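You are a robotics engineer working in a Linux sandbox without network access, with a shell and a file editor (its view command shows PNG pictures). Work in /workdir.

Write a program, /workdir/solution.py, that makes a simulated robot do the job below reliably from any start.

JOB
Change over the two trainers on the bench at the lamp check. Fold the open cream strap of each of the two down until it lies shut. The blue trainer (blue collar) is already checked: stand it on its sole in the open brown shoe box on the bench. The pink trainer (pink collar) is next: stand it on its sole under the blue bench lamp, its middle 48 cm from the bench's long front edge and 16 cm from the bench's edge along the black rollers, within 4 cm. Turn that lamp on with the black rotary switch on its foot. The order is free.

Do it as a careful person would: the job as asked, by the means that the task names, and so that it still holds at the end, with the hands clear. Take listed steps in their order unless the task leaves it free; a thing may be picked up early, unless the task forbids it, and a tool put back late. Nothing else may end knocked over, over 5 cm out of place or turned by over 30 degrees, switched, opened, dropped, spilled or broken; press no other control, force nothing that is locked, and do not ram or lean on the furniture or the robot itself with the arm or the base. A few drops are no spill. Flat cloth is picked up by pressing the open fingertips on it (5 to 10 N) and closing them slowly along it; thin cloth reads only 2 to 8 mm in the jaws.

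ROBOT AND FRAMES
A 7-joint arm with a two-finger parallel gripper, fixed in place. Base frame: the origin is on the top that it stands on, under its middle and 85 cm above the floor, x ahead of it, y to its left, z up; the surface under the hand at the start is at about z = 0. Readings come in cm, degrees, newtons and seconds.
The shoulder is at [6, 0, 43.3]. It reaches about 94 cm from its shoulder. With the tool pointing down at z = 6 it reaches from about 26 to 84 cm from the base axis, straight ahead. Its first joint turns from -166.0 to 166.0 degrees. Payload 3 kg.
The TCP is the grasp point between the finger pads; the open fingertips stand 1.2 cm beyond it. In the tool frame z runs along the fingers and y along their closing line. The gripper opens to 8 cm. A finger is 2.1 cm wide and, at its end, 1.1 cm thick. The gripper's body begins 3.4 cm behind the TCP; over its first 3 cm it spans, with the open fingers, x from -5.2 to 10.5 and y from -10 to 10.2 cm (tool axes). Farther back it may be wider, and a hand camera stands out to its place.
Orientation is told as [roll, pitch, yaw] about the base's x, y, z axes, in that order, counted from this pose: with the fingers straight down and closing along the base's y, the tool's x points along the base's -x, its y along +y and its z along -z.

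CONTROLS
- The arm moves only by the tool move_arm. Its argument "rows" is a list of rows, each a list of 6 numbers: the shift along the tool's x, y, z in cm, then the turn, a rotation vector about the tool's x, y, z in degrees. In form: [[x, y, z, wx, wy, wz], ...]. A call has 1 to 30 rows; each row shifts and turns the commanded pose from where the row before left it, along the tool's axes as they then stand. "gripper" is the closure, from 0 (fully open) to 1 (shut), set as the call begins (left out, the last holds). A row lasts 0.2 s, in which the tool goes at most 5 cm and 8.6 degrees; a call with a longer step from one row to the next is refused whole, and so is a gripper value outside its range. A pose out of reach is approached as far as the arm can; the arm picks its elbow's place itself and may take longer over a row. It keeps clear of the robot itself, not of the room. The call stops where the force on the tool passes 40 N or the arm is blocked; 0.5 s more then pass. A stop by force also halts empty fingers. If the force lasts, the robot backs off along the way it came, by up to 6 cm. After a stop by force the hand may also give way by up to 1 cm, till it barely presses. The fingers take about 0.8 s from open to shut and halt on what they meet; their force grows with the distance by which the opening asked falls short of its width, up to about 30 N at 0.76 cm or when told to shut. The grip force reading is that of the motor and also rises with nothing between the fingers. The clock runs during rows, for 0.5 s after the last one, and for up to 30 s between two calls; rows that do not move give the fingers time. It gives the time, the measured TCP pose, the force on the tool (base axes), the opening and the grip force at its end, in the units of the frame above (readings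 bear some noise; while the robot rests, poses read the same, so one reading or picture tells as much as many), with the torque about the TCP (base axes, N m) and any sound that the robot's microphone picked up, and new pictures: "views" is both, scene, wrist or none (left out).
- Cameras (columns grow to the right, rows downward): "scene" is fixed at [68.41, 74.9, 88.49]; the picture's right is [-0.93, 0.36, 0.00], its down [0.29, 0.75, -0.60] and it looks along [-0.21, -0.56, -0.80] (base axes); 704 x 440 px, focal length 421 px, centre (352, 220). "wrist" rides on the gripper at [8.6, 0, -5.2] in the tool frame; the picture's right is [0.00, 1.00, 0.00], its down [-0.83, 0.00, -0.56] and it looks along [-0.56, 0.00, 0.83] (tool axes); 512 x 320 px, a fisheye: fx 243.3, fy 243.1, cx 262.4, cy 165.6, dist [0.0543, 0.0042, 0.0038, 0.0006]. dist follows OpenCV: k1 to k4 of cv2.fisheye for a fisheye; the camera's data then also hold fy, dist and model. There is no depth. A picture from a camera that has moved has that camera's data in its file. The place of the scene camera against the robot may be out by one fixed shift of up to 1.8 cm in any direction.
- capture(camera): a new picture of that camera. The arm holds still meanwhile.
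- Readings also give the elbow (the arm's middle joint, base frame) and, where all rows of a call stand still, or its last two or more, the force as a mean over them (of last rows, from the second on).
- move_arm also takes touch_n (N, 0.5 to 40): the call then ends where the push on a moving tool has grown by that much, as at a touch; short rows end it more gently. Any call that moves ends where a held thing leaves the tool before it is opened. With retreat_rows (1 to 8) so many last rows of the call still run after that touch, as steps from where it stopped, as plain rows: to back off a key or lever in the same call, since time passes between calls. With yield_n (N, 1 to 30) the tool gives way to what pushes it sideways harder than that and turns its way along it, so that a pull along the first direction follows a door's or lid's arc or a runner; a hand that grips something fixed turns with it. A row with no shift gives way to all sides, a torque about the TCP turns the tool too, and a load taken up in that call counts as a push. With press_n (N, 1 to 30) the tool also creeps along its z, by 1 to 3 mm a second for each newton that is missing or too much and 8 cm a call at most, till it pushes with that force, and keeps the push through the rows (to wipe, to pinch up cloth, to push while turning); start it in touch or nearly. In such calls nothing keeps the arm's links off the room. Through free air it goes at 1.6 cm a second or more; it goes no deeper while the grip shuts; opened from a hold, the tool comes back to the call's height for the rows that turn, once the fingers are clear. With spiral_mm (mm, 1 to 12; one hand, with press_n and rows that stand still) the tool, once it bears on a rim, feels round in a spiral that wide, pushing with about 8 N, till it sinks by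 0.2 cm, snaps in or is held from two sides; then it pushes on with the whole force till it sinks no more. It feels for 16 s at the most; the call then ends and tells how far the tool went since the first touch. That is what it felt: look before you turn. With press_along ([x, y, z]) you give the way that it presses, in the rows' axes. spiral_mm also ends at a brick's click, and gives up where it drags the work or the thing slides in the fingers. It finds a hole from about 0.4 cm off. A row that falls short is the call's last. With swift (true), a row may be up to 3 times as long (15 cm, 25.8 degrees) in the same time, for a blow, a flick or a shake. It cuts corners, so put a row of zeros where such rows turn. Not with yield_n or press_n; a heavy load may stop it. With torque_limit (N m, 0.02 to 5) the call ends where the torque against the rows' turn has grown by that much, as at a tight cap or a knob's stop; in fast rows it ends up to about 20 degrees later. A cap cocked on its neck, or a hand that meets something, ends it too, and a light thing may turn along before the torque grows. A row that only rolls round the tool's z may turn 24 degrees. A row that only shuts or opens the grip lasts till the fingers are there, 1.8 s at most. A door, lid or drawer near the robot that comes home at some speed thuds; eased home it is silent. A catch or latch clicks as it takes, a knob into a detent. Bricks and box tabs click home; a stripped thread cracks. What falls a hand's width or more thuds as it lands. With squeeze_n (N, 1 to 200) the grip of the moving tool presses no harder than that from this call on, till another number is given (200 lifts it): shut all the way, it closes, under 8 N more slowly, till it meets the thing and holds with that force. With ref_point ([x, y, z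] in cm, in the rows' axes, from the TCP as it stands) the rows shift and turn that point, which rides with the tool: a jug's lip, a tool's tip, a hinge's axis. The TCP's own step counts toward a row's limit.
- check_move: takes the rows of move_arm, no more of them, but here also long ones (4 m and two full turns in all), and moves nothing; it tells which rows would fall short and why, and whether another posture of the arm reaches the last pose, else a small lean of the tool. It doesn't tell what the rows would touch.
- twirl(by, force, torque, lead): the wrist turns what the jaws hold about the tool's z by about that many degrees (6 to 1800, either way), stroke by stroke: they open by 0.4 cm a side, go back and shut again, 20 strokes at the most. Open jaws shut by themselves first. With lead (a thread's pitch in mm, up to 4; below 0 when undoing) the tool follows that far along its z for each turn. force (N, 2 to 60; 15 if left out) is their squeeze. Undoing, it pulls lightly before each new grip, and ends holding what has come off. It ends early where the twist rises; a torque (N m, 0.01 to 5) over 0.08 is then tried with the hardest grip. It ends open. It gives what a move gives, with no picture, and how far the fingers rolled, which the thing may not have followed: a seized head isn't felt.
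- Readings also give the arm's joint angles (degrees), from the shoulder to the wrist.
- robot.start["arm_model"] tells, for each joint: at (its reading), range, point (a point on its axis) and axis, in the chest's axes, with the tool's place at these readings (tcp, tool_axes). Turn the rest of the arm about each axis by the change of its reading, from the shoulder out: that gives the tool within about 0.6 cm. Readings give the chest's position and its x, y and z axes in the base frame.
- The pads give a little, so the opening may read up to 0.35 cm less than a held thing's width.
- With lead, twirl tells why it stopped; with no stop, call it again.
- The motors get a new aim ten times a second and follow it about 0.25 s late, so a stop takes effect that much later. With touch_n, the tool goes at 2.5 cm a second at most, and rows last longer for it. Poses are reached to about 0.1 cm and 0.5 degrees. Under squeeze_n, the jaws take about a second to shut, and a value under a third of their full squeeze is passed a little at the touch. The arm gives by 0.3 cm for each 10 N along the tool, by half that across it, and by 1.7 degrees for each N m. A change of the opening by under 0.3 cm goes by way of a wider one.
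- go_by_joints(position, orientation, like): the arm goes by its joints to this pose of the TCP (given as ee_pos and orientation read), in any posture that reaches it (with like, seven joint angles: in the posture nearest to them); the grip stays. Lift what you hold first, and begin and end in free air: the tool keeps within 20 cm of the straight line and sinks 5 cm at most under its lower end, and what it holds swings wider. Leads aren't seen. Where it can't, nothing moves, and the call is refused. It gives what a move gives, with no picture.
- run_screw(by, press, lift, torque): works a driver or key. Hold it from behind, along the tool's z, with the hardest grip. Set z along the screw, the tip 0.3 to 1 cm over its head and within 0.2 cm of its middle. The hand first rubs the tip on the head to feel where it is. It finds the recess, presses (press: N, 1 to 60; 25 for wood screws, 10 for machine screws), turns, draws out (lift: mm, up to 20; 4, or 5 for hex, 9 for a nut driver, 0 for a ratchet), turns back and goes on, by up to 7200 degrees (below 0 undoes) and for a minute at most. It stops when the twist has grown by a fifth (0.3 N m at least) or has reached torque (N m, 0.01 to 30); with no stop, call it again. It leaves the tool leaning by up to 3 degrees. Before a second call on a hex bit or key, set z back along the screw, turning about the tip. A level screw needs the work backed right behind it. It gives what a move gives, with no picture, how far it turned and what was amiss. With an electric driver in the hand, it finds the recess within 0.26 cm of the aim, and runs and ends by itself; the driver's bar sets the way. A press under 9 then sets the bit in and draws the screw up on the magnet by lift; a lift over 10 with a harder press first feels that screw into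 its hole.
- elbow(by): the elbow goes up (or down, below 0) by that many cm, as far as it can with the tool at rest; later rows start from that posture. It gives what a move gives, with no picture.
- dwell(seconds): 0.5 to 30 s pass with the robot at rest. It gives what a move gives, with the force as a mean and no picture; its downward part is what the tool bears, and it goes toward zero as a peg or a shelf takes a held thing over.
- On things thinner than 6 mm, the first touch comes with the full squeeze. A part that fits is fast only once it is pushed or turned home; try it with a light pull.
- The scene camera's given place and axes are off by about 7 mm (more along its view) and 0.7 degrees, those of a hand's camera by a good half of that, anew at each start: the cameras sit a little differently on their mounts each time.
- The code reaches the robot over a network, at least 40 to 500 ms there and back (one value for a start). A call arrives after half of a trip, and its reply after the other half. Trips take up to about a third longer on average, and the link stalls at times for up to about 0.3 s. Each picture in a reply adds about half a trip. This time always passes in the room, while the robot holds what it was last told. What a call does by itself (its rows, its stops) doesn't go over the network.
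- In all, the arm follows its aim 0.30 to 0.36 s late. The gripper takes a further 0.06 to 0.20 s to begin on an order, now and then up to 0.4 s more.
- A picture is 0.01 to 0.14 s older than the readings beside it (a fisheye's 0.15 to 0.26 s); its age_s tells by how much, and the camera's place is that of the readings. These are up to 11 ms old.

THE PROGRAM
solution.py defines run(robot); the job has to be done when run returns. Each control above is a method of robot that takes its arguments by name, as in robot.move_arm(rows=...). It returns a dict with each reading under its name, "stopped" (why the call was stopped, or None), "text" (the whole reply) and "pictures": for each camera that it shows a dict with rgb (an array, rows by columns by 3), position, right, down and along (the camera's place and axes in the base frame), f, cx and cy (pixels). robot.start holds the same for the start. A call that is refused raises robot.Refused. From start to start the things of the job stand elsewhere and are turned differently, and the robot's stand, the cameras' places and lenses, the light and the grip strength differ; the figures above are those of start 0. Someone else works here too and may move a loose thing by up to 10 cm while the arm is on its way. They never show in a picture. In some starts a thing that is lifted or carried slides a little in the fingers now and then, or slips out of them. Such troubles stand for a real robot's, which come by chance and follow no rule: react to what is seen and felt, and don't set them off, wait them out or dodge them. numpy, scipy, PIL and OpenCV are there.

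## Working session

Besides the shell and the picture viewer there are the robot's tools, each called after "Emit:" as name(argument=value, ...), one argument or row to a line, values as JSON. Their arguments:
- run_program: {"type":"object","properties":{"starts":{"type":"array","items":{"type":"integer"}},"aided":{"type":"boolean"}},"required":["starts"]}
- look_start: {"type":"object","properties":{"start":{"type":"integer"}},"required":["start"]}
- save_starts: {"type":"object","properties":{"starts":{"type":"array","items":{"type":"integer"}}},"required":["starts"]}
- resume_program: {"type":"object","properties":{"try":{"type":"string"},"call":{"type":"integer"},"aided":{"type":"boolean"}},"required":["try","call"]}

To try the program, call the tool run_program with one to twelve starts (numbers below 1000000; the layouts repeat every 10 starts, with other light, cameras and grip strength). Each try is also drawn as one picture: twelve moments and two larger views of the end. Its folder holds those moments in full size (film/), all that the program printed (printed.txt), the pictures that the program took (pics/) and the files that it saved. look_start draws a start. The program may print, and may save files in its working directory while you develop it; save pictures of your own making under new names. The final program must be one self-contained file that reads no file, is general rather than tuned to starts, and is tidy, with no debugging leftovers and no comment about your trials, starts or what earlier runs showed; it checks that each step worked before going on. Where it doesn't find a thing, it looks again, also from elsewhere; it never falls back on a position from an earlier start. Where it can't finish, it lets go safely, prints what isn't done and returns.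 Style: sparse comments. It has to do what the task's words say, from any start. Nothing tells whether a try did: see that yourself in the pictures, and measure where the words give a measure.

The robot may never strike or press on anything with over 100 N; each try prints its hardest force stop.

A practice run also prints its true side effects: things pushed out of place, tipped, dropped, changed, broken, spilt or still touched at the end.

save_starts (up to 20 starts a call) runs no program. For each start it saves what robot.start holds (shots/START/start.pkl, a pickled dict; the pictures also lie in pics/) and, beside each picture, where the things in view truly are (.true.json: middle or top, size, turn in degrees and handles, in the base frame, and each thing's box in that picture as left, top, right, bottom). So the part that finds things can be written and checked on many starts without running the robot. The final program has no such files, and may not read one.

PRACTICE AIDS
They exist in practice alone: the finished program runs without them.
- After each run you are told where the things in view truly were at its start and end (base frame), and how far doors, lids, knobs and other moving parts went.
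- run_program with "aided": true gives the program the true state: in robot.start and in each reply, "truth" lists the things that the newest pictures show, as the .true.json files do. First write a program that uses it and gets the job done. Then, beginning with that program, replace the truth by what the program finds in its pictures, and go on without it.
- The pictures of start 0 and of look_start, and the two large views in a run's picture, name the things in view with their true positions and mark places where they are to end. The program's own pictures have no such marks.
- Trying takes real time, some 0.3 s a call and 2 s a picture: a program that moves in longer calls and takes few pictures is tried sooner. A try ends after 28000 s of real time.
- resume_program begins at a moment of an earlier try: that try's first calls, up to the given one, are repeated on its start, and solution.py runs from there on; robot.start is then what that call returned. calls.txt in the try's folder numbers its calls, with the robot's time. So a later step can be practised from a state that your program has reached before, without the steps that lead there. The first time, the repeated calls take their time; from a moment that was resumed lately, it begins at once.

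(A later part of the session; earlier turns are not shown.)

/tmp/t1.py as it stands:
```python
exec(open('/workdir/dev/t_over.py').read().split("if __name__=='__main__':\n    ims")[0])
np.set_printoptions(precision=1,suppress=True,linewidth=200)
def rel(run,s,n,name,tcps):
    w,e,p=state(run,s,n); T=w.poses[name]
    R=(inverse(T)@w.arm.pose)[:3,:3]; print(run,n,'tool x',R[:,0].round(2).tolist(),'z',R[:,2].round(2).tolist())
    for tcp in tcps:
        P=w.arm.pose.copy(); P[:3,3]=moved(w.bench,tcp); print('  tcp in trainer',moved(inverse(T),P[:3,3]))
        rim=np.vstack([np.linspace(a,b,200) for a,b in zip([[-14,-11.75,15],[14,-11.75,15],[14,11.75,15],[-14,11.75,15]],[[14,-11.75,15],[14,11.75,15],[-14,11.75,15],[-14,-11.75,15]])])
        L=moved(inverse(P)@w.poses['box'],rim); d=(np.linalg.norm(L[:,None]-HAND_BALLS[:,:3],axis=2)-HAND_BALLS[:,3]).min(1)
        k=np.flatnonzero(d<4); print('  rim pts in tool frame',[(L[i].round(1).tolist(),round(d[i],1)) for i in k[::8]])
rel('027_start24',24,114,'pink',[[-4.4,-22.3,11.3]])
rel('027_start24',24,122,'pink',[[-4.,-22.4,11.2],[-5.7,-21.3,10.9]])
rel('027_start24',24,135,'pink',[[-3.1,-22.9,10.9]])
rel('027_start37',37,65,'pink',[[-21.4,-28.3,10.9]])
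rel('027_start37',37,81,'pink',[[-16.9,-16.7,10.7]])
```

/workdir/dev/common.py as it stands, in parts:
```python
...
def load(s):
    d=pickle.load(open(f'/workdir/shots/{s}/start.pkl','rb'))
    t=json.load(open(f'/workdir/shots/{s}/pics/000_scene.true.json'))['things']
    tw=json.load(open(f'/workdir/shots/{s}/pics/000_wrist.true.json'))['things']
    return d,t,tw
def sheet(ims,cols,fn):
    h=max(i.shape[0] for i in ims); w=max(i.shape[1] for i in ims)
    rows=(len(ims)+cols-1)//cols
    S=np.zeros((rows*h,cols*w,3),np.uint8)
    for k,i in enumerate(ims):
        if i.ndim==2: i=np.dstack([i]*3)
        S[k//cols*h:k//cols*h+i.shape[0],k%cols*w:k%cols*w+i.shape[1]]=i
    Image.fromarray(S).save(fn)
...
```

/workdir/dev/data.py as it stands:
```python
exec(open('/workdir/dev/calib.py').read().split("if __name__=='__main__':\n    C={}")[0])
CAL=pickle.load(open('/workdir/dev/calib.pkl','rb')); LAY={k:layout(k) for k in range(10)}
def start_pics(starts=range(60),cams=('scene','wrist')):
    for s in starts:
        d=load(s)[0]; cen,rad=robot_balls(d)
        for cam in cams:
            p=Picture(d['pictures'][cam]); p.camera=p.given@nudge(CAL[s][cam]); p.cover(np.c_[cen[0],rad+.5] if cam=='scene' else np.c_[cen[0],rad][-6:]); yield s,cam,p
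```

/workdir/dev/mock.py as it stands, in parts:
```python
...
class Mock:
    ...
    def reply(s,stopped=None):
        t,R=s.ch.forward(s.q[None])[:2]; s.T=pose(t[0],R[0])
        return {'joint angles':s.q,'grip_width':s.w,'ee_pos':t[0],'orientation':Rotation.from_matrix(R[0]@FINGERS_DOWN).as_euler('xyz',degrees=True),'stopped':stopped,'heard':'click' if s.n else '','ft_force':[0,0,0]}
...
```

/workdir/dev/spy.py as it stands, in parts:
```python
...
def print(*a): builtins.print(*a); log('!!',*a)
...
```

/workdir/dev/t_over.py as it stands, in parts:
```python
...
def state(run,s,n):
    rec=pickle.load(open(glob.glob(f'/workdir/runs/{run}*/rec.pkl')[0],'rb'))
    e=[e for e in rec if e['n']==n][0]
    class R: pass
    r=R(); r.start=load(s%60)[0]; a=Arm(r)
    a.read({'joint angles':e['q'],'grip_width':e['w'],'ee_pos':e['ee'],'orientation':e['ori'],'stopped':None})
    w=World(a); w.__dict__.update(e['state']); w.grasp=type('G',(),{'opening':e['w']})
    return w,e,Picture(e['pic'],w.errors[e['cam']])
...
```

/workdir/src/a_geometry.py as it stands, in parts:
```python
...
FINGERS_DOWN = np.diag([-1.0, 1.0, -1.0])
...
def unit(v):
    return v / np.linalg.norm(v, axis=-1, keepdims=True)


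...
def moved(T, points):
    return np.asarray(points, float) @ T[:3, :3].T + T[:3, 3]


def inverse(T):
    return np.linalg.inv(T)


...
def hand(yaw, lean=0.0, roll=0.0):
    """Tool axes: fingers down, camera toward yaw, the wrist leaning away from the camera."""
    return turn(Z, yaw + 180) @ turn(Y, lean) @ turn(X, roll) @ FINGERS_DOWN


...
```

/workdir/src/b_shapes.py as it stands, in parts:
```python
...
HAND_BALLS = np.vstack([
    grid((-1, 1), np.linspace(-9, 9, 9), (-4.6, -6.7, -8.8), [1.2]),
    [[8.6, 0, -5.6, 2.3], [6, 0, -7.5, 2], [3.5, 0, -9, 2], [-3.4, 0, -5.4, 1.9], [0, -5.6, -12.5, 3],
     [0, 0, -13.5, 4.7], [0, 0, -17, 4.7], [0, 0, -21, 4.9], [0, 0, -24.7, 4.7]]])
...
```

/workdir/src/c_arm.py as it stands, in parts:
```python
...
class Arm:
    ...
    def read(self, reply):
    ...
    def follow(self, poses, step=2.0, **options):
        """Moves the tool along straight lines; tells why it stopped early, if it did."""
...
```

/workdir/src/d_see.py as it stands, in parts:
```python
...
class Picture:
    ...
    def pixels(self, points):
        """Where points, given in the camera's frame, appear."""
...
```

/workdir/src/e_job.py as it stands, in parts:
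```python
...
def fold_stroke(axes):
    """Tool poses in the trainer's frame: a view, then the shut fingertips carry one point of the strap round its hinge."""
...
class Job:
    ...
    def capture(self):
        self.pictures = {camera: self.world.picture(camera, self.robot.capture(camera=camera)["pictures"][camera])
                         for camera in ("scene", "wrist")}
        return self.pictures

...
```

```bash
cd /workdir && sed -i "s/'stopped':None})/'stopped':None,'ft_force':[0,0,0]})/" dev/t_over.py && python /tmp/t1.py
```

```text
027_start24 114 tool x [0.0, 1.0, -0.09] z [0.0, -0.09, -1.0]
  tcp in trainer [ -0.3 -10.9  11.3]
  rim pts in tool frame [([-6.3, 1.8, -3.2], np.float64(2.1)), ([-7.3, 2.2, -3.1], np.float64(3.1)), ([-1.2, 14.0, -3.6], np.float64(3.9)), ([-1.6, 13.1, -3.6], np.float64(3.1)), ([-1.9, 12.2, -3.5], np.float64(2.3)), ([-2.3, 11.4, -3.5], np.float64(1.7)), ([-2.6, 10.5, -3.5], np.float64(1.3)), ([-3.0, 9.6, -3.4], np.float64(1.2)), ([-3.4, 8.7, -3.4], np.float64(1.5)), ([-3.7, 7.9, -3.4], np.float64(2.0)), ([-4.1, 7.0, -3.3], np.float64(2.1)), ([-4.4, 6.1, -3.3], np.float64(2.5)), ([-4.8, 5.3, -3.3], np.float64(2.9)), ([-5.2, 4.4, -3.2], np.float64(3.2)), ([-5.5, 3.5, -3.2], np.float64(2.8)), ([-5.9, 2.6, -3.2], np.float64(2.4)), ([-6.3, 1.8, -3.2], np.float64(2.1))]
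027_start24 122 tool x [-0.0, 1.0, -0.09] z [-0.0, -0.09, -1.0]
  tcp in trainer [ -0.1 -11.3  11.2]
  rim pts in tool frame [([-5.7, 1.5, -3.3], np.float64(1.6)), ([-6.8, 2.0, -3.2], np.float64(2.6)), ([-7.8, 2.4, -3.1], np.float64(3.6)), ([-0.9, 13.6, -3.8], np.float64(3.5)), ([-1.2, 12.7, -3.7], np.float64(2.6)), ([-1.6, 11.8, -3.7], np.float64(1.8)), ([-1.9, 11.0, -3.7], np.float64(1.2)), ([-2.3, 10.1, -3.6], np.float64(0.7)), ([-2.6, 9.2, -3.6], np.float64(0.7)), ([-3.0, 8.3, -3.6], np.float64(1.1)), ([-3.3, 7.5, -3.5], np.float64(1.5)), ([-3.7, 6.6, -3.5], np.float64(1.7)), ([-4.1, 5.7, -3.5], np.float64(2.2)), ([-4.4, 4.8, -3.4], np.float64(2.4)), ([-4.8, 3.9, -3.4], np.float64(2.7)), ([-5.1, 3.1, -3.4], np.float64(2.2)), ([-5.5, 2.2, -3.3], np.float64(1.7))]
  tcp in trainer [ 0.1 -9.3 10.9]
  rim pts in tool frame [([-7.8, 1.4, -3.5], np.float64(3.1)), ([-2.8, 13.6, -3.9], np.float64(3.8)), ([-3.2, 12.8, -3.9], np.float64(3.2)), ([-3.5, 11.9, -3.8], np.float64(2.7)), ([-3.9, 11.0, -3.8], np.float64(2.4)), ([-4.2, 10.1, -3.8], np.float64(2.3)), ([-4.6, 9.3, -3.7], np.float64(2.5)), ([-4.9, 8.4, -3.7], np.float64(2.9)), ([-5.3, 7.5, -3.7], np.float64(3.3)), ([-5.7, 6.6, -3.6], np.float64(3.6)), ([-6.0, 5.8, -3.6], np.float64(4.0)), ([-6.8, 3.9, -3.5], np.float64(3.6)), ([-7.1, 3.0, -3.5], np.float64(3.2)), ([-7.5, 2.2, -3.5], np.float64(3.1))]
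027_start24 135 tool x [0.91, -0.0, 0.42] z [0.42, 0.0, -0.91]
  tcp in trainer [ -0.1 -12.5  10.9]
  rim pts in tool frame [([3.1, 3.0, -3.1], np.float64(1.6)), ([3.5, 4.1, -2.9], np.float64(1.8)), ([3.8, 5.1, -2.7], np.float64(2.3)), ([4.2, 6.2, -2.6], np.float64(2.6)), ([4.5, 7.3, -2.4], np.float64(3.0)), ([4.9, 8.3, -2.3], np.float64(3.4)), ([5.2, 9.4, -2.1], np.float64(3.7)), ([10.2, 0.2, 0.2], np.float64(3.8)), ([9.4, 0.5, -0.1], np.float64(3.2)), ([8.6, 0.9, -0.5], np.float64(2.9)), ([7.8, 1.2, -0.9], np.float64(2.6)), ([7.0, 1.5, -1.3], np.float64(2.6)), ([6.2, 1.8, -1.7], np.float64(2.7)), ([5.4, 2.1, -2.0], np.float64(3.0)), ([4.6, 2.5, -2.4], np.float64(3.0)), ([3.8, 2.8, -2.8], np.float64(2.1))]
027_start37 65 tool x [-0.85, 0.49, 0.17] z [-0.15, 0.09, -0.99]
  tcp in trainer [  0.  -11.8  10.9]
  rim pts in tool frame []
027_start37 81 tool x [-0.85, 0.49, 0.18] z [-0.15, 0.08, -0.98]
  tcp in trainer [ -0.1 -12.1  10.7]
  rim pts in tool frame []
```

```bash
cd /workdir && cat > /tmp/t2.py <<'EOF'
exec(open('/workdir/dev/t_over.py').read().split("if __name__=='__main__':\n    ims")[0])
C=[]
for f in glob.glob('/workdir/runs/027*/rec.pkl'):
    run=f.split('/')[-2]; s=int(run.split('start')[1])
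    for e in pickle.load(open(f,'rb')):
        if e['cam']!='scene' or e['state']['bench'] is None: continue
        R=Rotation.from_euler('xyz',e['ori'],degrees=True).as_matrix()@FINGERS_DOWN
        v=R.T@(np.array(e['pic']['position'])-e['ee']); d=np.linalg.norm(v); v/=d
        C.append((run,s,e['n'],v,d))
ims=[]
for want in ([-1,0,0.1],[-.7,.7,0],[0,1,0],[-.7,-.7,0],[0,-1,0],[-.6,0,-.8]):
    run,s,n,v,d=max(C,key=lambda c:c[3]@unit(np.array(want))-c[4]/400); print(run,n,v.round(2),d.round())
    w,e,p=state(run,s,n); k=7
    im=cv2.resize(np.clip(p.data['rgb']*1.2,0,255).astype(np.uint8),None,fx=k,fy=k,interpolation=cv2.INTER_CUBIC)
    px=lambda P:((p.pixels(moved(inverse(p.camera)@w.arm.pose,P))+.5)*k).astype(np.int32)
    for z in(-3.4,): cv2.polylines(im,[px([[-5.2,-10,z],[10.5,-10,z],[10.5,10.2,z],[-5.2,10.2,z]])],True,(255,0,0),1,cv2.LINE_AA)
    cv2.polylines(im,[px([[0,0,0],[-5.2,0,0]])],False,(0,255,0),1,cv2.LINE_AA)
    c=px([0,0,-8]); im=np.pad(im,((400,400),(400,400),(0,0))); ims.append(im[c[1]+100:c[1]+700,c[0]+100:c[0]+700])
sheet(ims,3,'/workdir/viz/a.png')
EOF
python /tmp/t2.py
```

```text
027_start22 43 [-0.74 -0.17 -0.65] 94.0
027_start22 33 [-0.51  0.52 -0.68] 92.0
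027_start22 4 [ 0.15  0.87 -0.47] 77.0
027_start29 29 [-0.6  -0.62 -0.5 ] 131.0
027_start22 12 [-0.06 -0.86 -0.51] 108.0
027_start24 98 [-0.64 -0.1  -0.77] 83.0
```

View /workdir/viz/a.png

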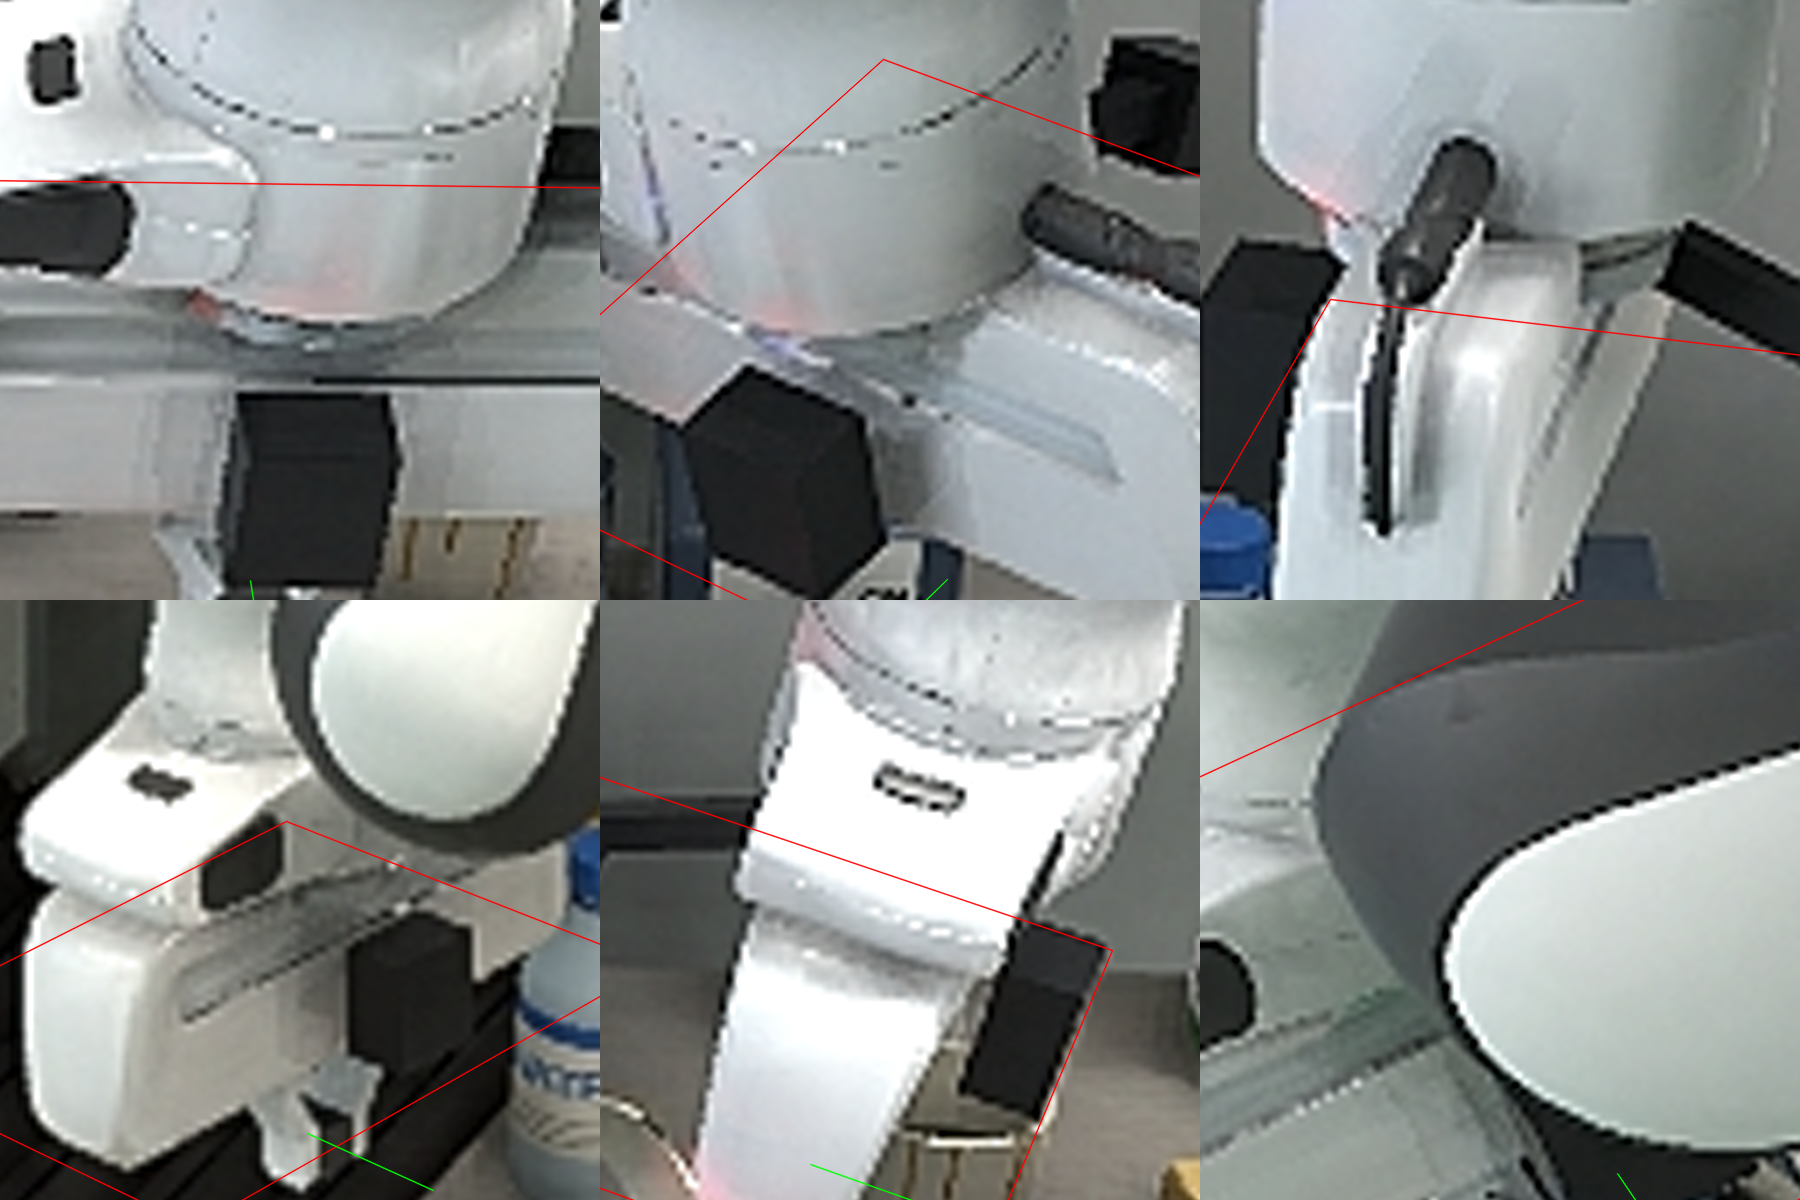

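```bash
cd /workdir && cat > /tmp/t2.py <<'EOF'
exec(open('/workdir/dev/t_over.py').read().split("if __name__=='__main__':\n    ims")[0])
C=[]
for f in glob.glob('/workdir/runs/02[67]*/rec.pkl'):
    run=f.split('/')[-2]; s=int(run.split('start')[1])
    for e in pickle.load(open(f,'rb')):
        if e['cam']!='scene' or e['state']['bench'] is None or e['n']<10: continue
        R=Rotation.from_euler('xyz',e['ori'],degrees=True).as_matrix()@FINGERS_DOWN
        v=R.T@(np.array(e['pic']['position'])-e['ee']); d=np.linalg.norm(v); v/=d
        C.append((run,s,e['n'],v,d))
ims=[]
for want in ([-1,0,0.1],[-.7,.7,0],[0,1,0],[-.2,-1,0.2],[1,0,0.3],[.7,.7,0.2],[.7,-.7,0.2],[.3,1,0.3],[.3,-1,0.3]):
    run,s,n,v,d=max(C,key=lambda c:c[3]@unit(np.array(want))-c[4]/400); print(run,n,v.round(2),d.round())
    w,e,p=state(run,s,n); k=5
    im=cv2.resize(np.clip(p.data['rgb']*1.2,0,255).astype(np.uint8),None,fx=k,fy=k,interpolation=cv2.INTER_CUBIC)
    px=lambda P:((p.pixels(moved(inverse(p.camera)@w.arm.pose,P))+.5)*k).astype(np.int32)
    for b in HAND_BALLS:
        if abs(b[0])>1.5: cv2.circle(im,px(b[:3]).tolist(),int(k*p.data['f']*b[3]/moved(inverse(p.camera)@w.arm.pose,b[:3])[2]),(0,255,0),1,cv2.LINE_AA)
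        elif b[2]==-4.6 and abs(b[1])==9: cv2.circle(im,px(b[:3]).tolist(),int(k*p.data['f']*b[3]/moved(inverse(p.camera)@w.arm.pose,b[:3])[2]),(0,255,255),1,cv2.LINE_AA)
    cv2.circle(im,px([0,0,0]).tolist(),3,(255,0,0),-1)
    c=px([0,0,-6]); im=np.pad(im,((400,400),(400,400),(0,0))); ims.append(im[c[1]+130:c[1]+670,c[0]+70:c[0]+730])
sheet(ims,3,'/workdir/viz/a.png')
EOF
python /tmp/t2.py
```

```text
027_start22 43 [-0.74 -0.17 -0.65] 94.0
026_start38 10 [-0.42  0.69 -0.58] 86.0
026_start33 37 [-0.04  0.8  -0.6 ] 93.0
027_start22 12 [-0.06 -0.86 -0.51] 108.0
027_start37 132 [ 0.91  0.2  -0.36] 89.0
026_start38 27 [ 0.41  0.79 -0.45] 94.0
027_start24 134 [ 0.72 -0.36 -0.6 ] 86.0
026_start38 27 [ 0.41  0.79 -0.45] 94.0
027_start22 12 [-0.06 -0.86 -0.51] 108.0
```

View /workdir/viz/a.png

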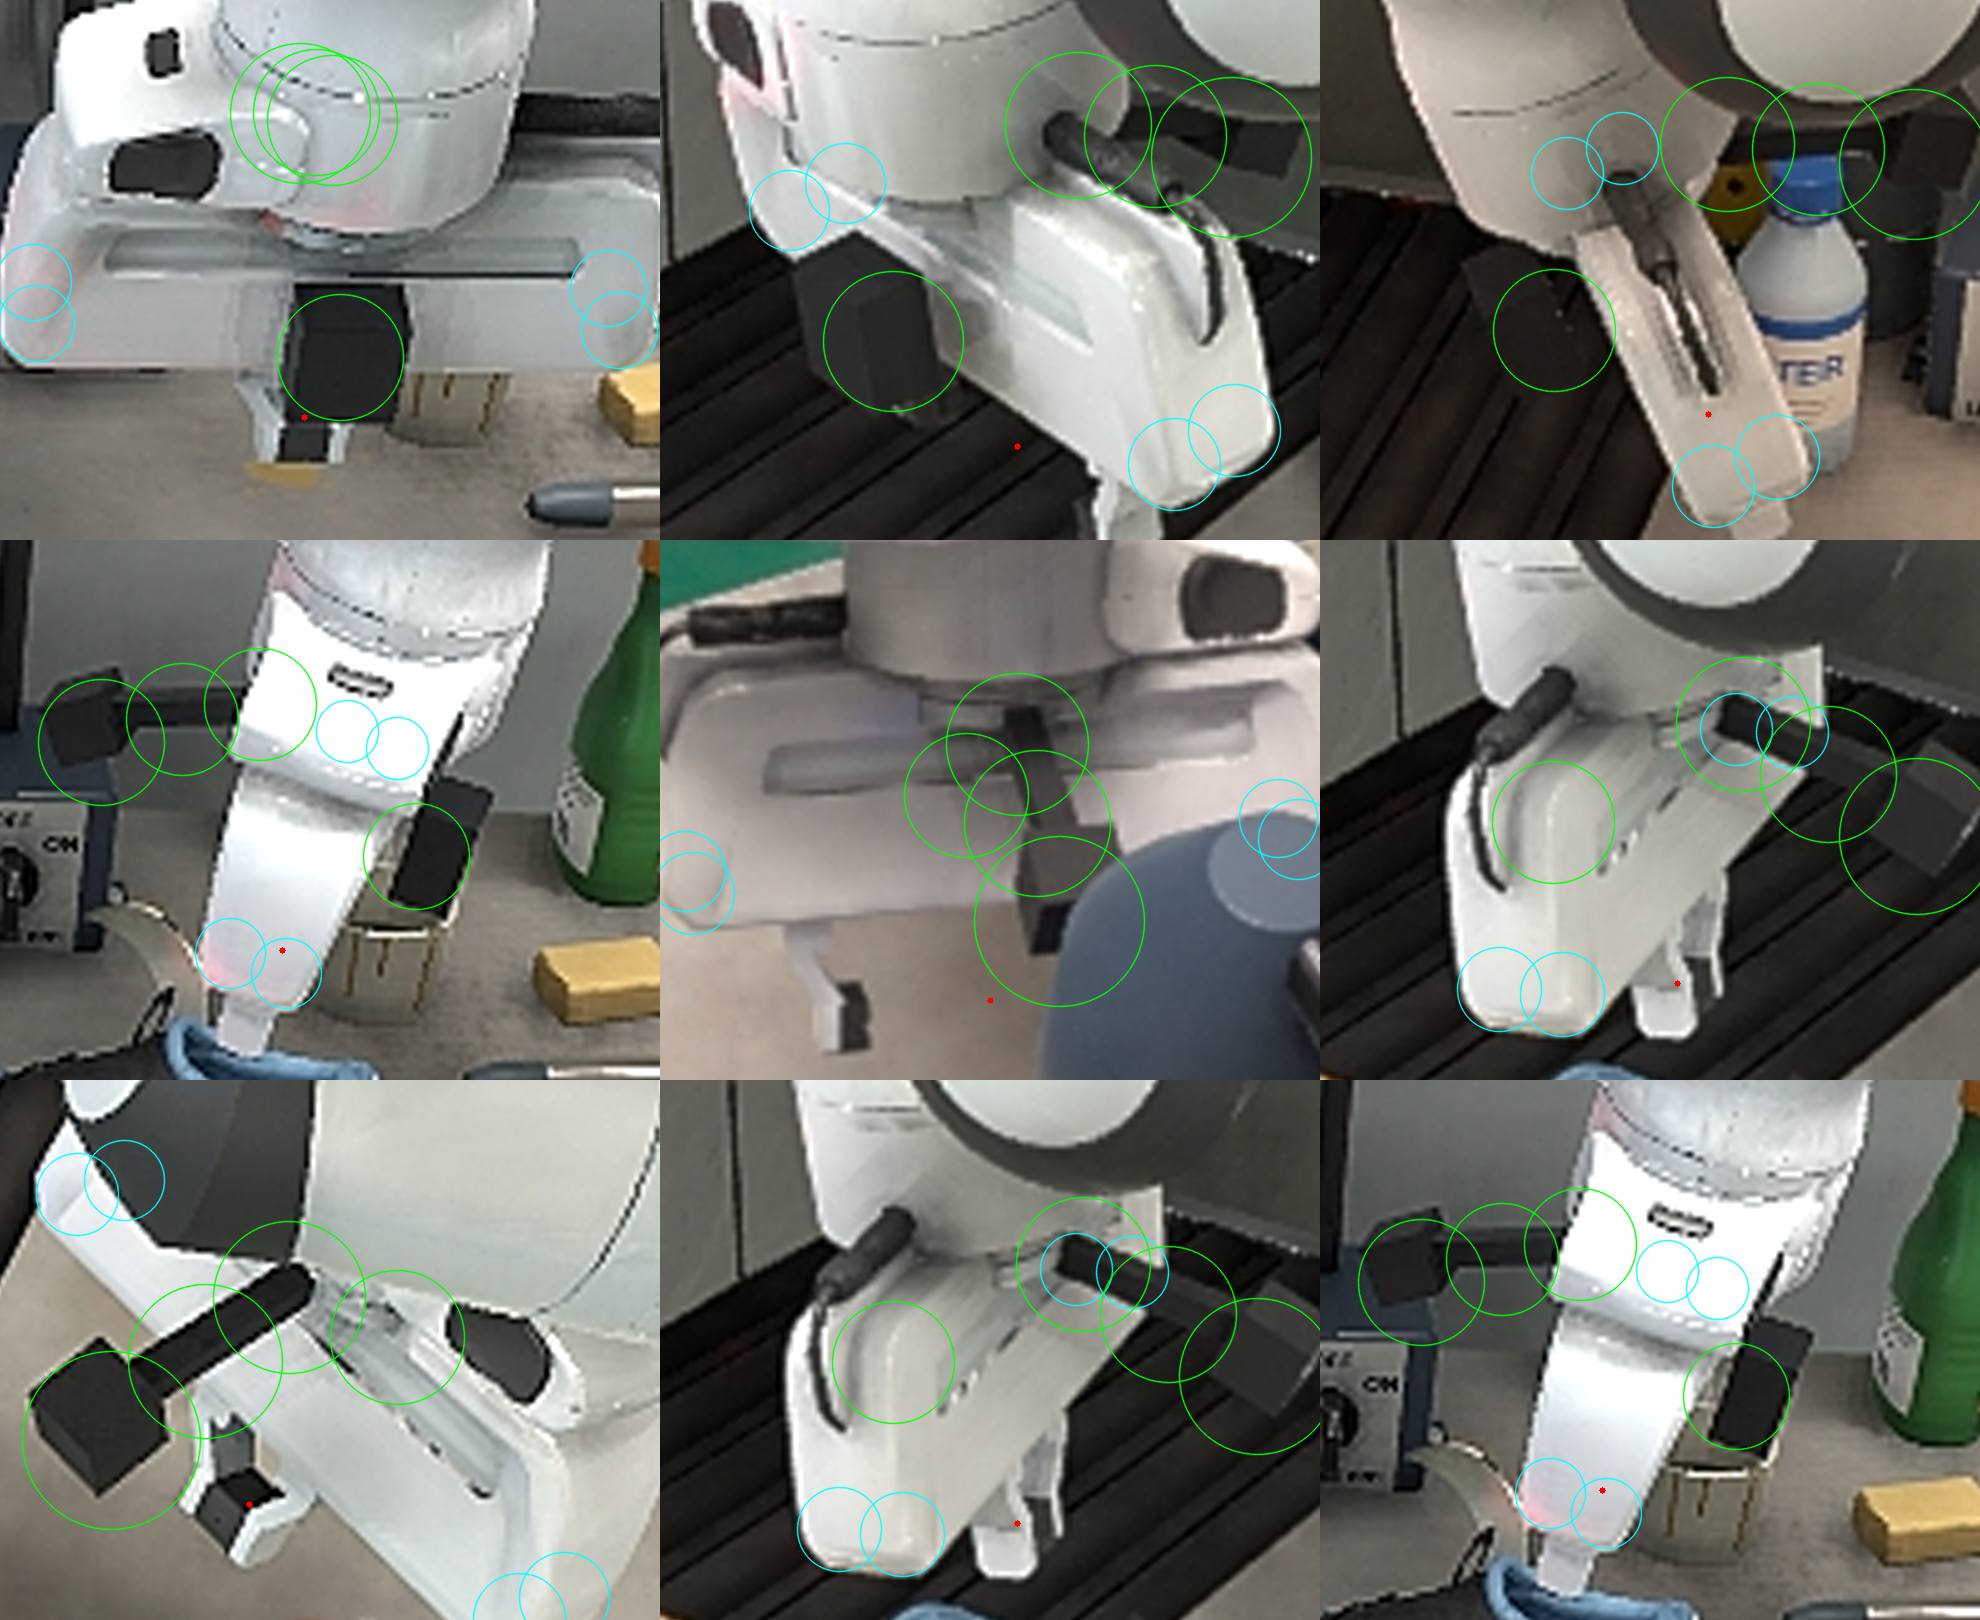

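```bash
cd /workdir && ls runs/027_start37/film runs/027_start37/pics | head -70; dev/brief 027_start37 210 | head -24
```

```text
runs/027_start37/film:
00_0s.png
01_19s.png
02_50s.png
03_74s.png
04_95s.png
05_136s.png
06_170s.png
07_214s.png
08_248s.png
09_289s.png
10_339s.png
11_349s.png

runs/027_start37/pics:
000_scene.json
000_scene.png
000_wrist.json
000_wrist.png
001_scene.json
001_scene.png
002_wrist.json
002_wrist.png
005_scene.json
005_scene.png
006_wrist.json
006_wrist.png
011_scene.json
011_scene.png
012_wrist.json
012_wrist.png
020_scene.json
020_scene.png
021_wrist.json
021_wrist.png
026_scene.json
026_scene.png
027_wrist.json
027_wrist.png
038_scene.json
038_scene.png
039_wrist.json
039_wrist.png
045_scene.json
045_scene.png
046_wrist.json
046_wrist.png
061_scene.json
061_scene.png
062_wrist.json
062_wrist.png
073_scene.json
073_scene.png
074_wrist.json
074_wrist.png
080_scene.json
080_scene.png
081_wrist.json
081_wrist.png
089_scene.json
089_scene.png
090_wrist.json
090_wrist.png
092_scene.json
092_scene.png
093_wrist.json
093_wrist.png
094_scene.json
094_scene.png
095_wrist.json
 look | blue wrist [-12.3 -44.5] 148 t0 s0.62 E0.0/0/t0 | pink wrist [-17.9 -17.1] -17 t0 s0.69 E0.2/-0/t0 | box wrist [ 17. -10.2] 14 t0 s0.47 E0.1/-0/t0
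SURVEY
 look | blue wrist [-12.4 -44.5] 147 t0 s0.65 E0.0/-0/t0 | pink wrist [-17.9 -16.9] -19 t0 s0.62 E0.3/-2/t0 | box wrist [ 17.1 -10.3] 14 t0 s0.56 E0.1/-0/t0
FOLD blue
 look | blue wrist [-12.3 -44.6] 147 t0 s0.69 E0.1/-0/t0 | pink wrist [-17.8 -17.] -19 t0 s0.54 E0.3/-2/t0
 11 26.2 move n3 [ -6.2 -35.2 16.4] F[-1.0, 0.0, -0.2] w0.01 
 12 29.8 move n13 [ -6.1 -35.1 10.3] F[-0.3, -1.0, 0.5] w0.01 
 13 36.8 move n30 [-14.3 -44. 12.3] F[0.8, -0.4, 0.0] w0.01 
 14 38.6 move n4 [-14.2 -45.4 11.7] F[-5.1, 1.7, 5.6] w0.01 click 
 15 40.8 move n6 [-10.8 -36.3 20.3] F[-0.4, 0.3, 0.4] w0.01 
 look | blue wrist [-12.3 -45.] 146 t0 s0.63 E0.2/-1/t0
FIND box
 look | blue wrist [-12.4 -44.8] 147 t0 s0.60 E0.1/-0/t0 | pink wrist [-18. -16.9] -19 t0 s0.53 E0.3/-2/t0 | box wrist [ 17.1 -10.2] 14 t0 s0.41 E0.1/-0/t0
REACH_FOR blue box
 look | blue wrist [-12.4 -44.9] 147 t0 s0.56 E0.1/-0/t0
 grasp (([-1.9, 0. , 13.1]), ([-0.5, 0. , -0.9]), (0.6, 2.6)) cpu9
PICK blue
 32 77.0 move n1 [-10.8 -45.9 16. ] F[-0.7, -0.8, -0.2] w5.5 
 33 79.3 move n7 [-10.8 -46. 13.2] F[0.3, -0.6, -0.7] w5.5 
 34 81.2 move n1 [-10.8 -46. 13.2] F[-0.8, -0.6, 0.6] w1.18 
 35 83.0 move n4 [-10.9 -46. 14.5] F[-0.3, 0.6, -2.3] w1.18 
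 look | blue HELD [-14.7 -43.4 1.8] 147 t11 E1.4/-0/t0
SET_DOWN box
 look | blue HELD [ 16.3 -10.4 17.3] 170 t1 E1.6/-1/t13
```

```bash
cd /workdir && python - <<'EOF'
from PIL import Image
import glob
d='runs/027_start37/'
fs=[d+'film/05_136s.png',d+'film/06_170s.png',d+'pics/062_wrist.png',d+'pics/074_wrist.png']
ims=[Image.open(f).convert('RGB') for f in fs]; print([i.size for i in ims])
S=Image.new('RGB',(1760,1100))
for k,i in enumerate(ims): S.paste(i.resize((880,550),Image.LANCZOS),(k%2*880,k//2*550))
S.save('viz/a.png')
EOF
sed -n 55,75p runs/027_start37/calls.txt | tr '\n' ';'
```

```text
[(640, 400), (640, 400), (512, 320), (512, 320)]
55 131.1 s go_by_joints;56 133.3 s go_by_joints;57 135.6 s go_by_joints;58 135.9 s capture;59 136.5 s capture;60 143.3 s go_by_joints;61 145.4 s go_by_joints;62 147.4 s go_by_joints;63 149.5 s go_by_joints;64 150.0 s capture;65 150.6 s capture;66 153.9 s move_arm;67 157.3 s move_arm;68 164.3 s move_arm;69 166.4 s move_arm;70 167.9 s move_arm;71 169.9 s move_arm;72 170.3 s capture;73 170.8 s capture;74 174.3 s go_by_joints;75 174.6 s capture;
```

View /workdir/viz/a.png

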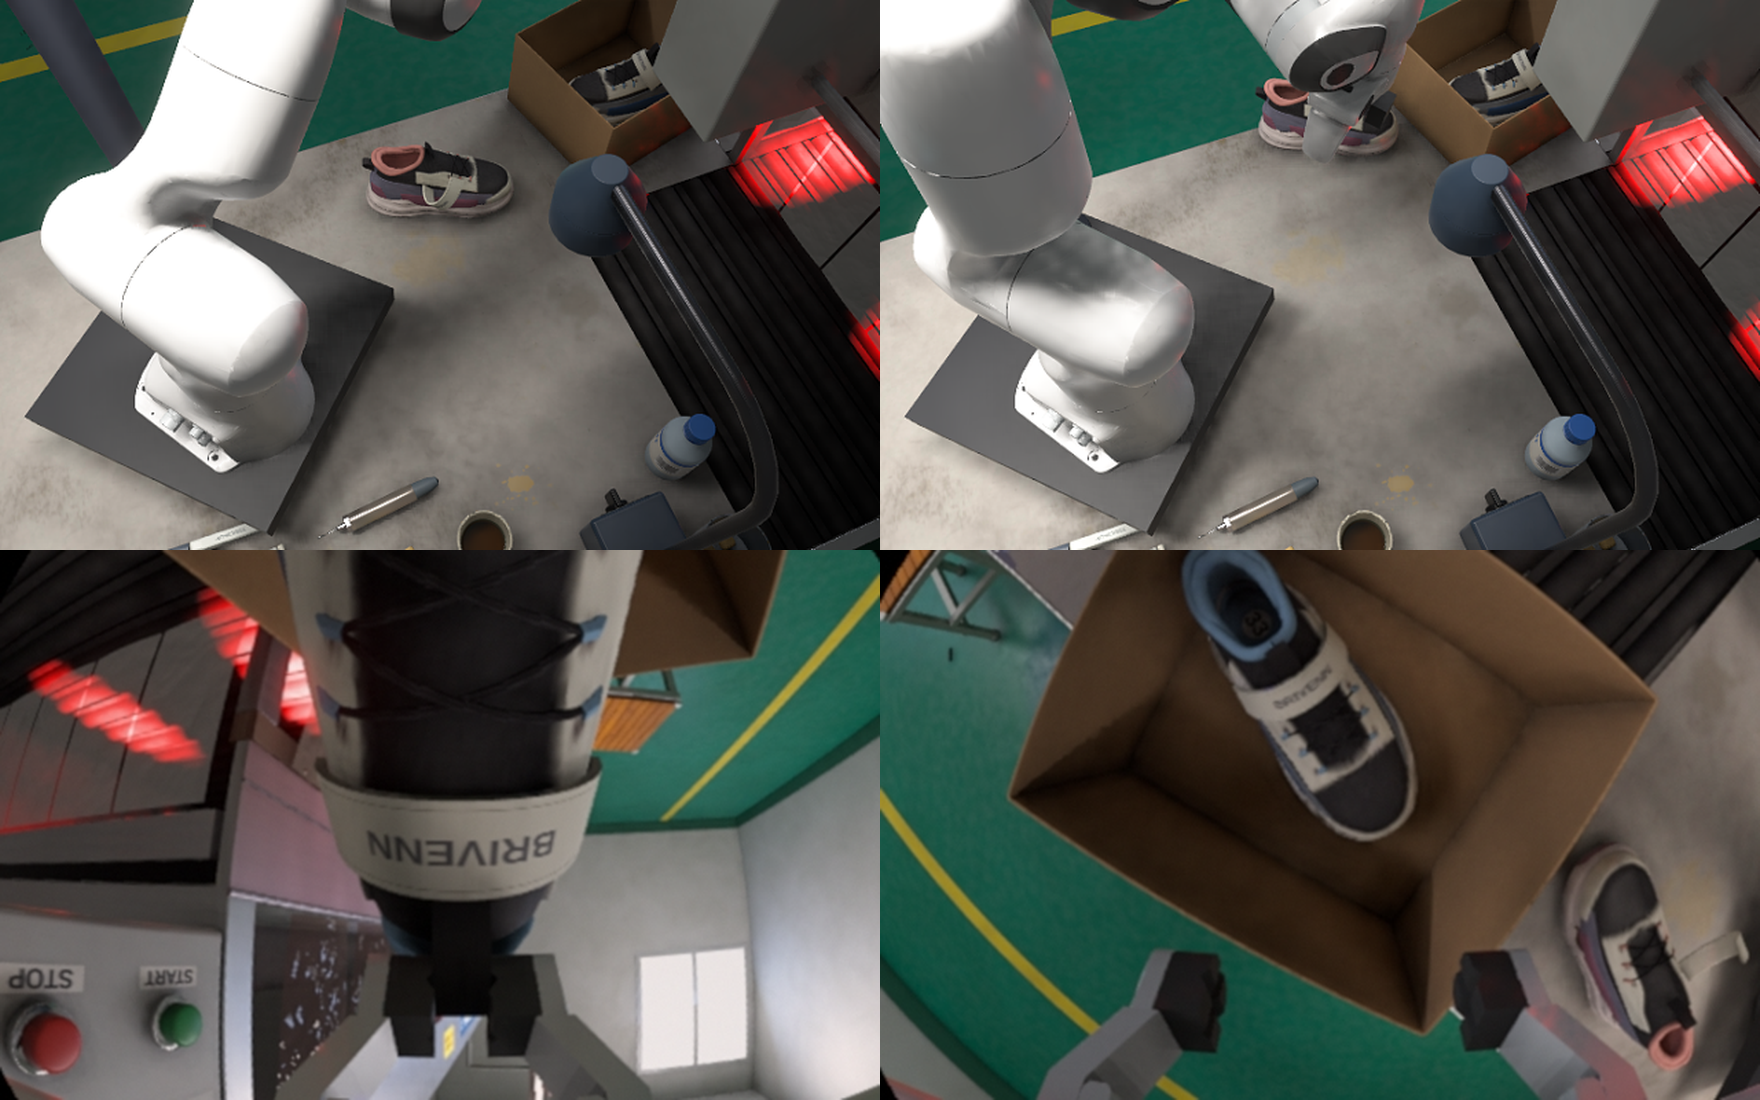

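```bash
cd /workdir && cat > /tmp/t3.py <<'EOF'
exec(open('/workdir/dev/data.py').read())
exec(compile(open('/workdir/src/e_job.py').read(),'e_job','exec'))
rec=pickle.load(open('/workdir/runs/027_start37/rec.pkl','rb'))
e=[e for e in rec if e['n']==72][0]; T=e['state']['poses']['pink']
S=T@np.array(fold_stroke(hand(150,10,0))); print(moved(inverse(e['state']['bench']),S[:,:3,3]).round(1))
open('/workdir/dev/tmp.py','w').write(f'''
def run(robot):
    S=np.array({S.tolist()})
    arm=Arm(robot)
    robot.capture(camera="wrist")
    for P in S[3:-1]:
        arm.follow([P],0.5,touch_n=12,views="both"); print(arm.reply["ee_pos"],arm.reply["ft_force"],arm.sounds,[ (t["name"][:6],t.get("centre"),t.get("yaw"),t.get("tilt"),t.get("open")) for t in arm.reply.get("truth",[]) if "trainer" in t["name"] or "strap" in t["name"]])
''')
EOF
python /tmp/t3.py && dev/build dev/tmp.py
```

```text
[[-16.5 -21.1  21.9]
 [-21.4 -28.3  16.7]
 [-21.4 -28.3  10.7]
 [-20.7 -26.1  10.7]
 [-19.5 -25.3  11.8]
 [-18.4 -24.2  12.5]
 [-17.3 -22.8  13. ]
 [-16.5 -21.2  13.1]
 [-15.8 -19.2  12.8]
 [-15.7 -17.1  12.2]
 [-16.2 -15.3  11.3]
 [-16.2 -15.3  16.3]]
```

Emit:
resume_program(
  try="027_start37",
  call=67,
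  aided=true,
)

```text
start 37: the program ran to its end; ended at 173 s after 9 calls; force stops 0; side effects: shoe strap is still touched; picture: runs/028_start37/film.png
truly, at the start (base frame, cm): hook-and-loop strap middle [34.1, 35.8, 9.6], turned to 110.1 degrees (shut 0.0, open 120.0); left trainer middle [35.0, 29.0, 6.6], turned -168.0 degrees; box top [31.7, 74.0, 0.4], turned -121.0 degrees; hook-and-loop strap middle [14.5, 38.1, 9.6], turned to 110.1 degrees (shut 0.0, open 120.0); left trainer middle [11.8, 44.4, 6.6], turned 28.0 degrees; bench UV spot top [36.8, 22.6, 0.0], turned -135.0 degrees; bench lamp switch middle [51.6, 7.8, 4.3], turned to 0.0 degrees (shut 0.0, open 60.0)
truly, at the end (base frame, cm): hook-and-loop strap middle [34.4, 75.6, 9.8], turned to -0.0 degrees (shut 0.0, open 120.0); left trainer middle [33.7, 75.3, 7.0], turned -145.0 degrees; hook-and-loop strap middle [10.7, 48.9, 9.1], turned to 120.0 degrees (shut 0.0, open 120.0); left trainer middle [8.5, 55.9, 6.7], turned 24.0 degrees; bench UV spot top [36.8, 22.6, 0.0], turned -135.0 degrees; bench lamp switch middle [51.6, 7.8, 4.3], turned to 0.0 degrees (shut 0.0, open 60.0); shoe box middle [31.6, 73.9, 7.5], turned -121.0 degrees
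truly, parts that move: hook-and-loop strap turns from 0 (shut) to 120 (open) degrees: 110.1 at the start, 110.1 to 110.1 on the way, 110.1 at the end; hook-and-loop strap turns from 0 (shut) to 120 (open) degrees: 110.1 at the start, 110.1 to 110.1 on the way, 110.1 at the end; bench lamp switch turns from 0 (shut) to 60 (open) degrees: 0 at the start, 0 to 0 on the way, 0 at the end; outfeed curtain strip turns from 0 (shut) to 80 (open) degrees: -0 at the start, -0 to -0 on the way, -0 at the end; conveyor roller turns from 0 (shut) to 360 (open) degrees: 0 at the start, 0 to 0 on the way, 0 at the end; conveyor roller turns from 0 (shut) to 360 (open) degrees: 0 at the start, 0 to 0 on the way, 0 at the end; conveyor roller turns from 0 (shut) to 360 (open) degrees: 0 at the start, 0 to 0 on the way, 0 at the end; conveyor roller turns from 0 (shut) to 360 (open) degrees: 0 at the start, 0 to 0 on the way, 0 at the end
[16.08, 36.02, 10.78] [0.0, -1.2, 0.4]    [('hook-a', [34.4, 75.6, 9.8], None, None, None), ('left t', [33.7, 75.3, 7.0], -145.0, 0, None), ('hook-a', [12.0, 47.4, 9.4], None, None, None), ('left t', [9.7, 54.1, 6.6], 25.0, 0, None)]
[16.43, 37.56, 11.67] [0.1, -0.3, 0.4]     [('hook-a', [34.4, 75.6, 9.8], None, None, None), ('left t', [33.7, 75.3, 7.0], -145.0, 0, None), ('hook-a', [12.0, 47.4, 9.4], None, None, None), ('left t', [9.7, 54.1, 6.6], 25.0, 0, None)]
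[16.51, 39.14, 12.49] [-0.2, -0.2, 0.0]      [('hook-a', [34.4, 75.6, 9.8], None, None, None), ('left t', [33.7, 75.3, 7.0], -145.0, 0, None), ('hook-a', [12.0, 47.4, 9.4], None, None, None), ('left t', [9.7, 54.1, 6.6], 25.0, 0, None)]
[16.23, 40.89, 13.03] [-0.1, 0.0, 0.0]       [('hook-a', [34.4, 75.6, 9.8], None, None, None), ('left t', [33.7, 75.3, 7.0], -145.0, 0, None), ('hook-a', [12.0, 47.4, 9.4], None, None, None), ('left t', [9.7, 54.1, 6.6], 25.0, 0, None)]
[15.61, 42.64, 13.09] [0.2, -0.5, 0.5]        [('hook-a', [34.4, 75.6, 9.8], None, None, None), ('left t', [33.7, 75.3, 7.0], -145.0, 0, None), ('hook-a', [12.0, 47.4, 9.4], None, None, None), ('left t', [9.7, 54.1, 6.6], 25.0, 0, None)]
[14.65, 44.43, 12.72] [-0.1, 0.4, -0.2]         [('hook-a', [34.4, 75.6, 9.8], None, None, None), ('left t', [33.7, 75.3, 7.0], -145.0, 0, None), ('hook-a', [12.0, 47.4, 9.4], None, None, None), ('left t', [9.7, 54.1, 6.6], 25.0, 0, None)]
[13.27, 46.05, 12.32] [2.0, -2.0, 2.2]          [('hook-a', [34.4, 75.6, 9.8], None, None, None), ('left t', [33.7, 75.3, 7.0], -145.0, 0, None), ('hook-a', [11.4, 48.2, 9.2], None, None, None), ('left t', [9.1, 55.1, 6.6], 25.0, 0, None)]
[12.51, 46.55, 12.06] [-1.1, -2.0, 2.9]           [('hook-a', [34.4, 75.6, 9.8], None, None, None), ('left t', [33.7, 75.3, 7.0], -145.0, 0, None), ('hook-a', [10.7, 48.9, 9.1], None, None, None), ('left t', [8.5, 55.9, 6.7], 24.0, 1, None)]
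```

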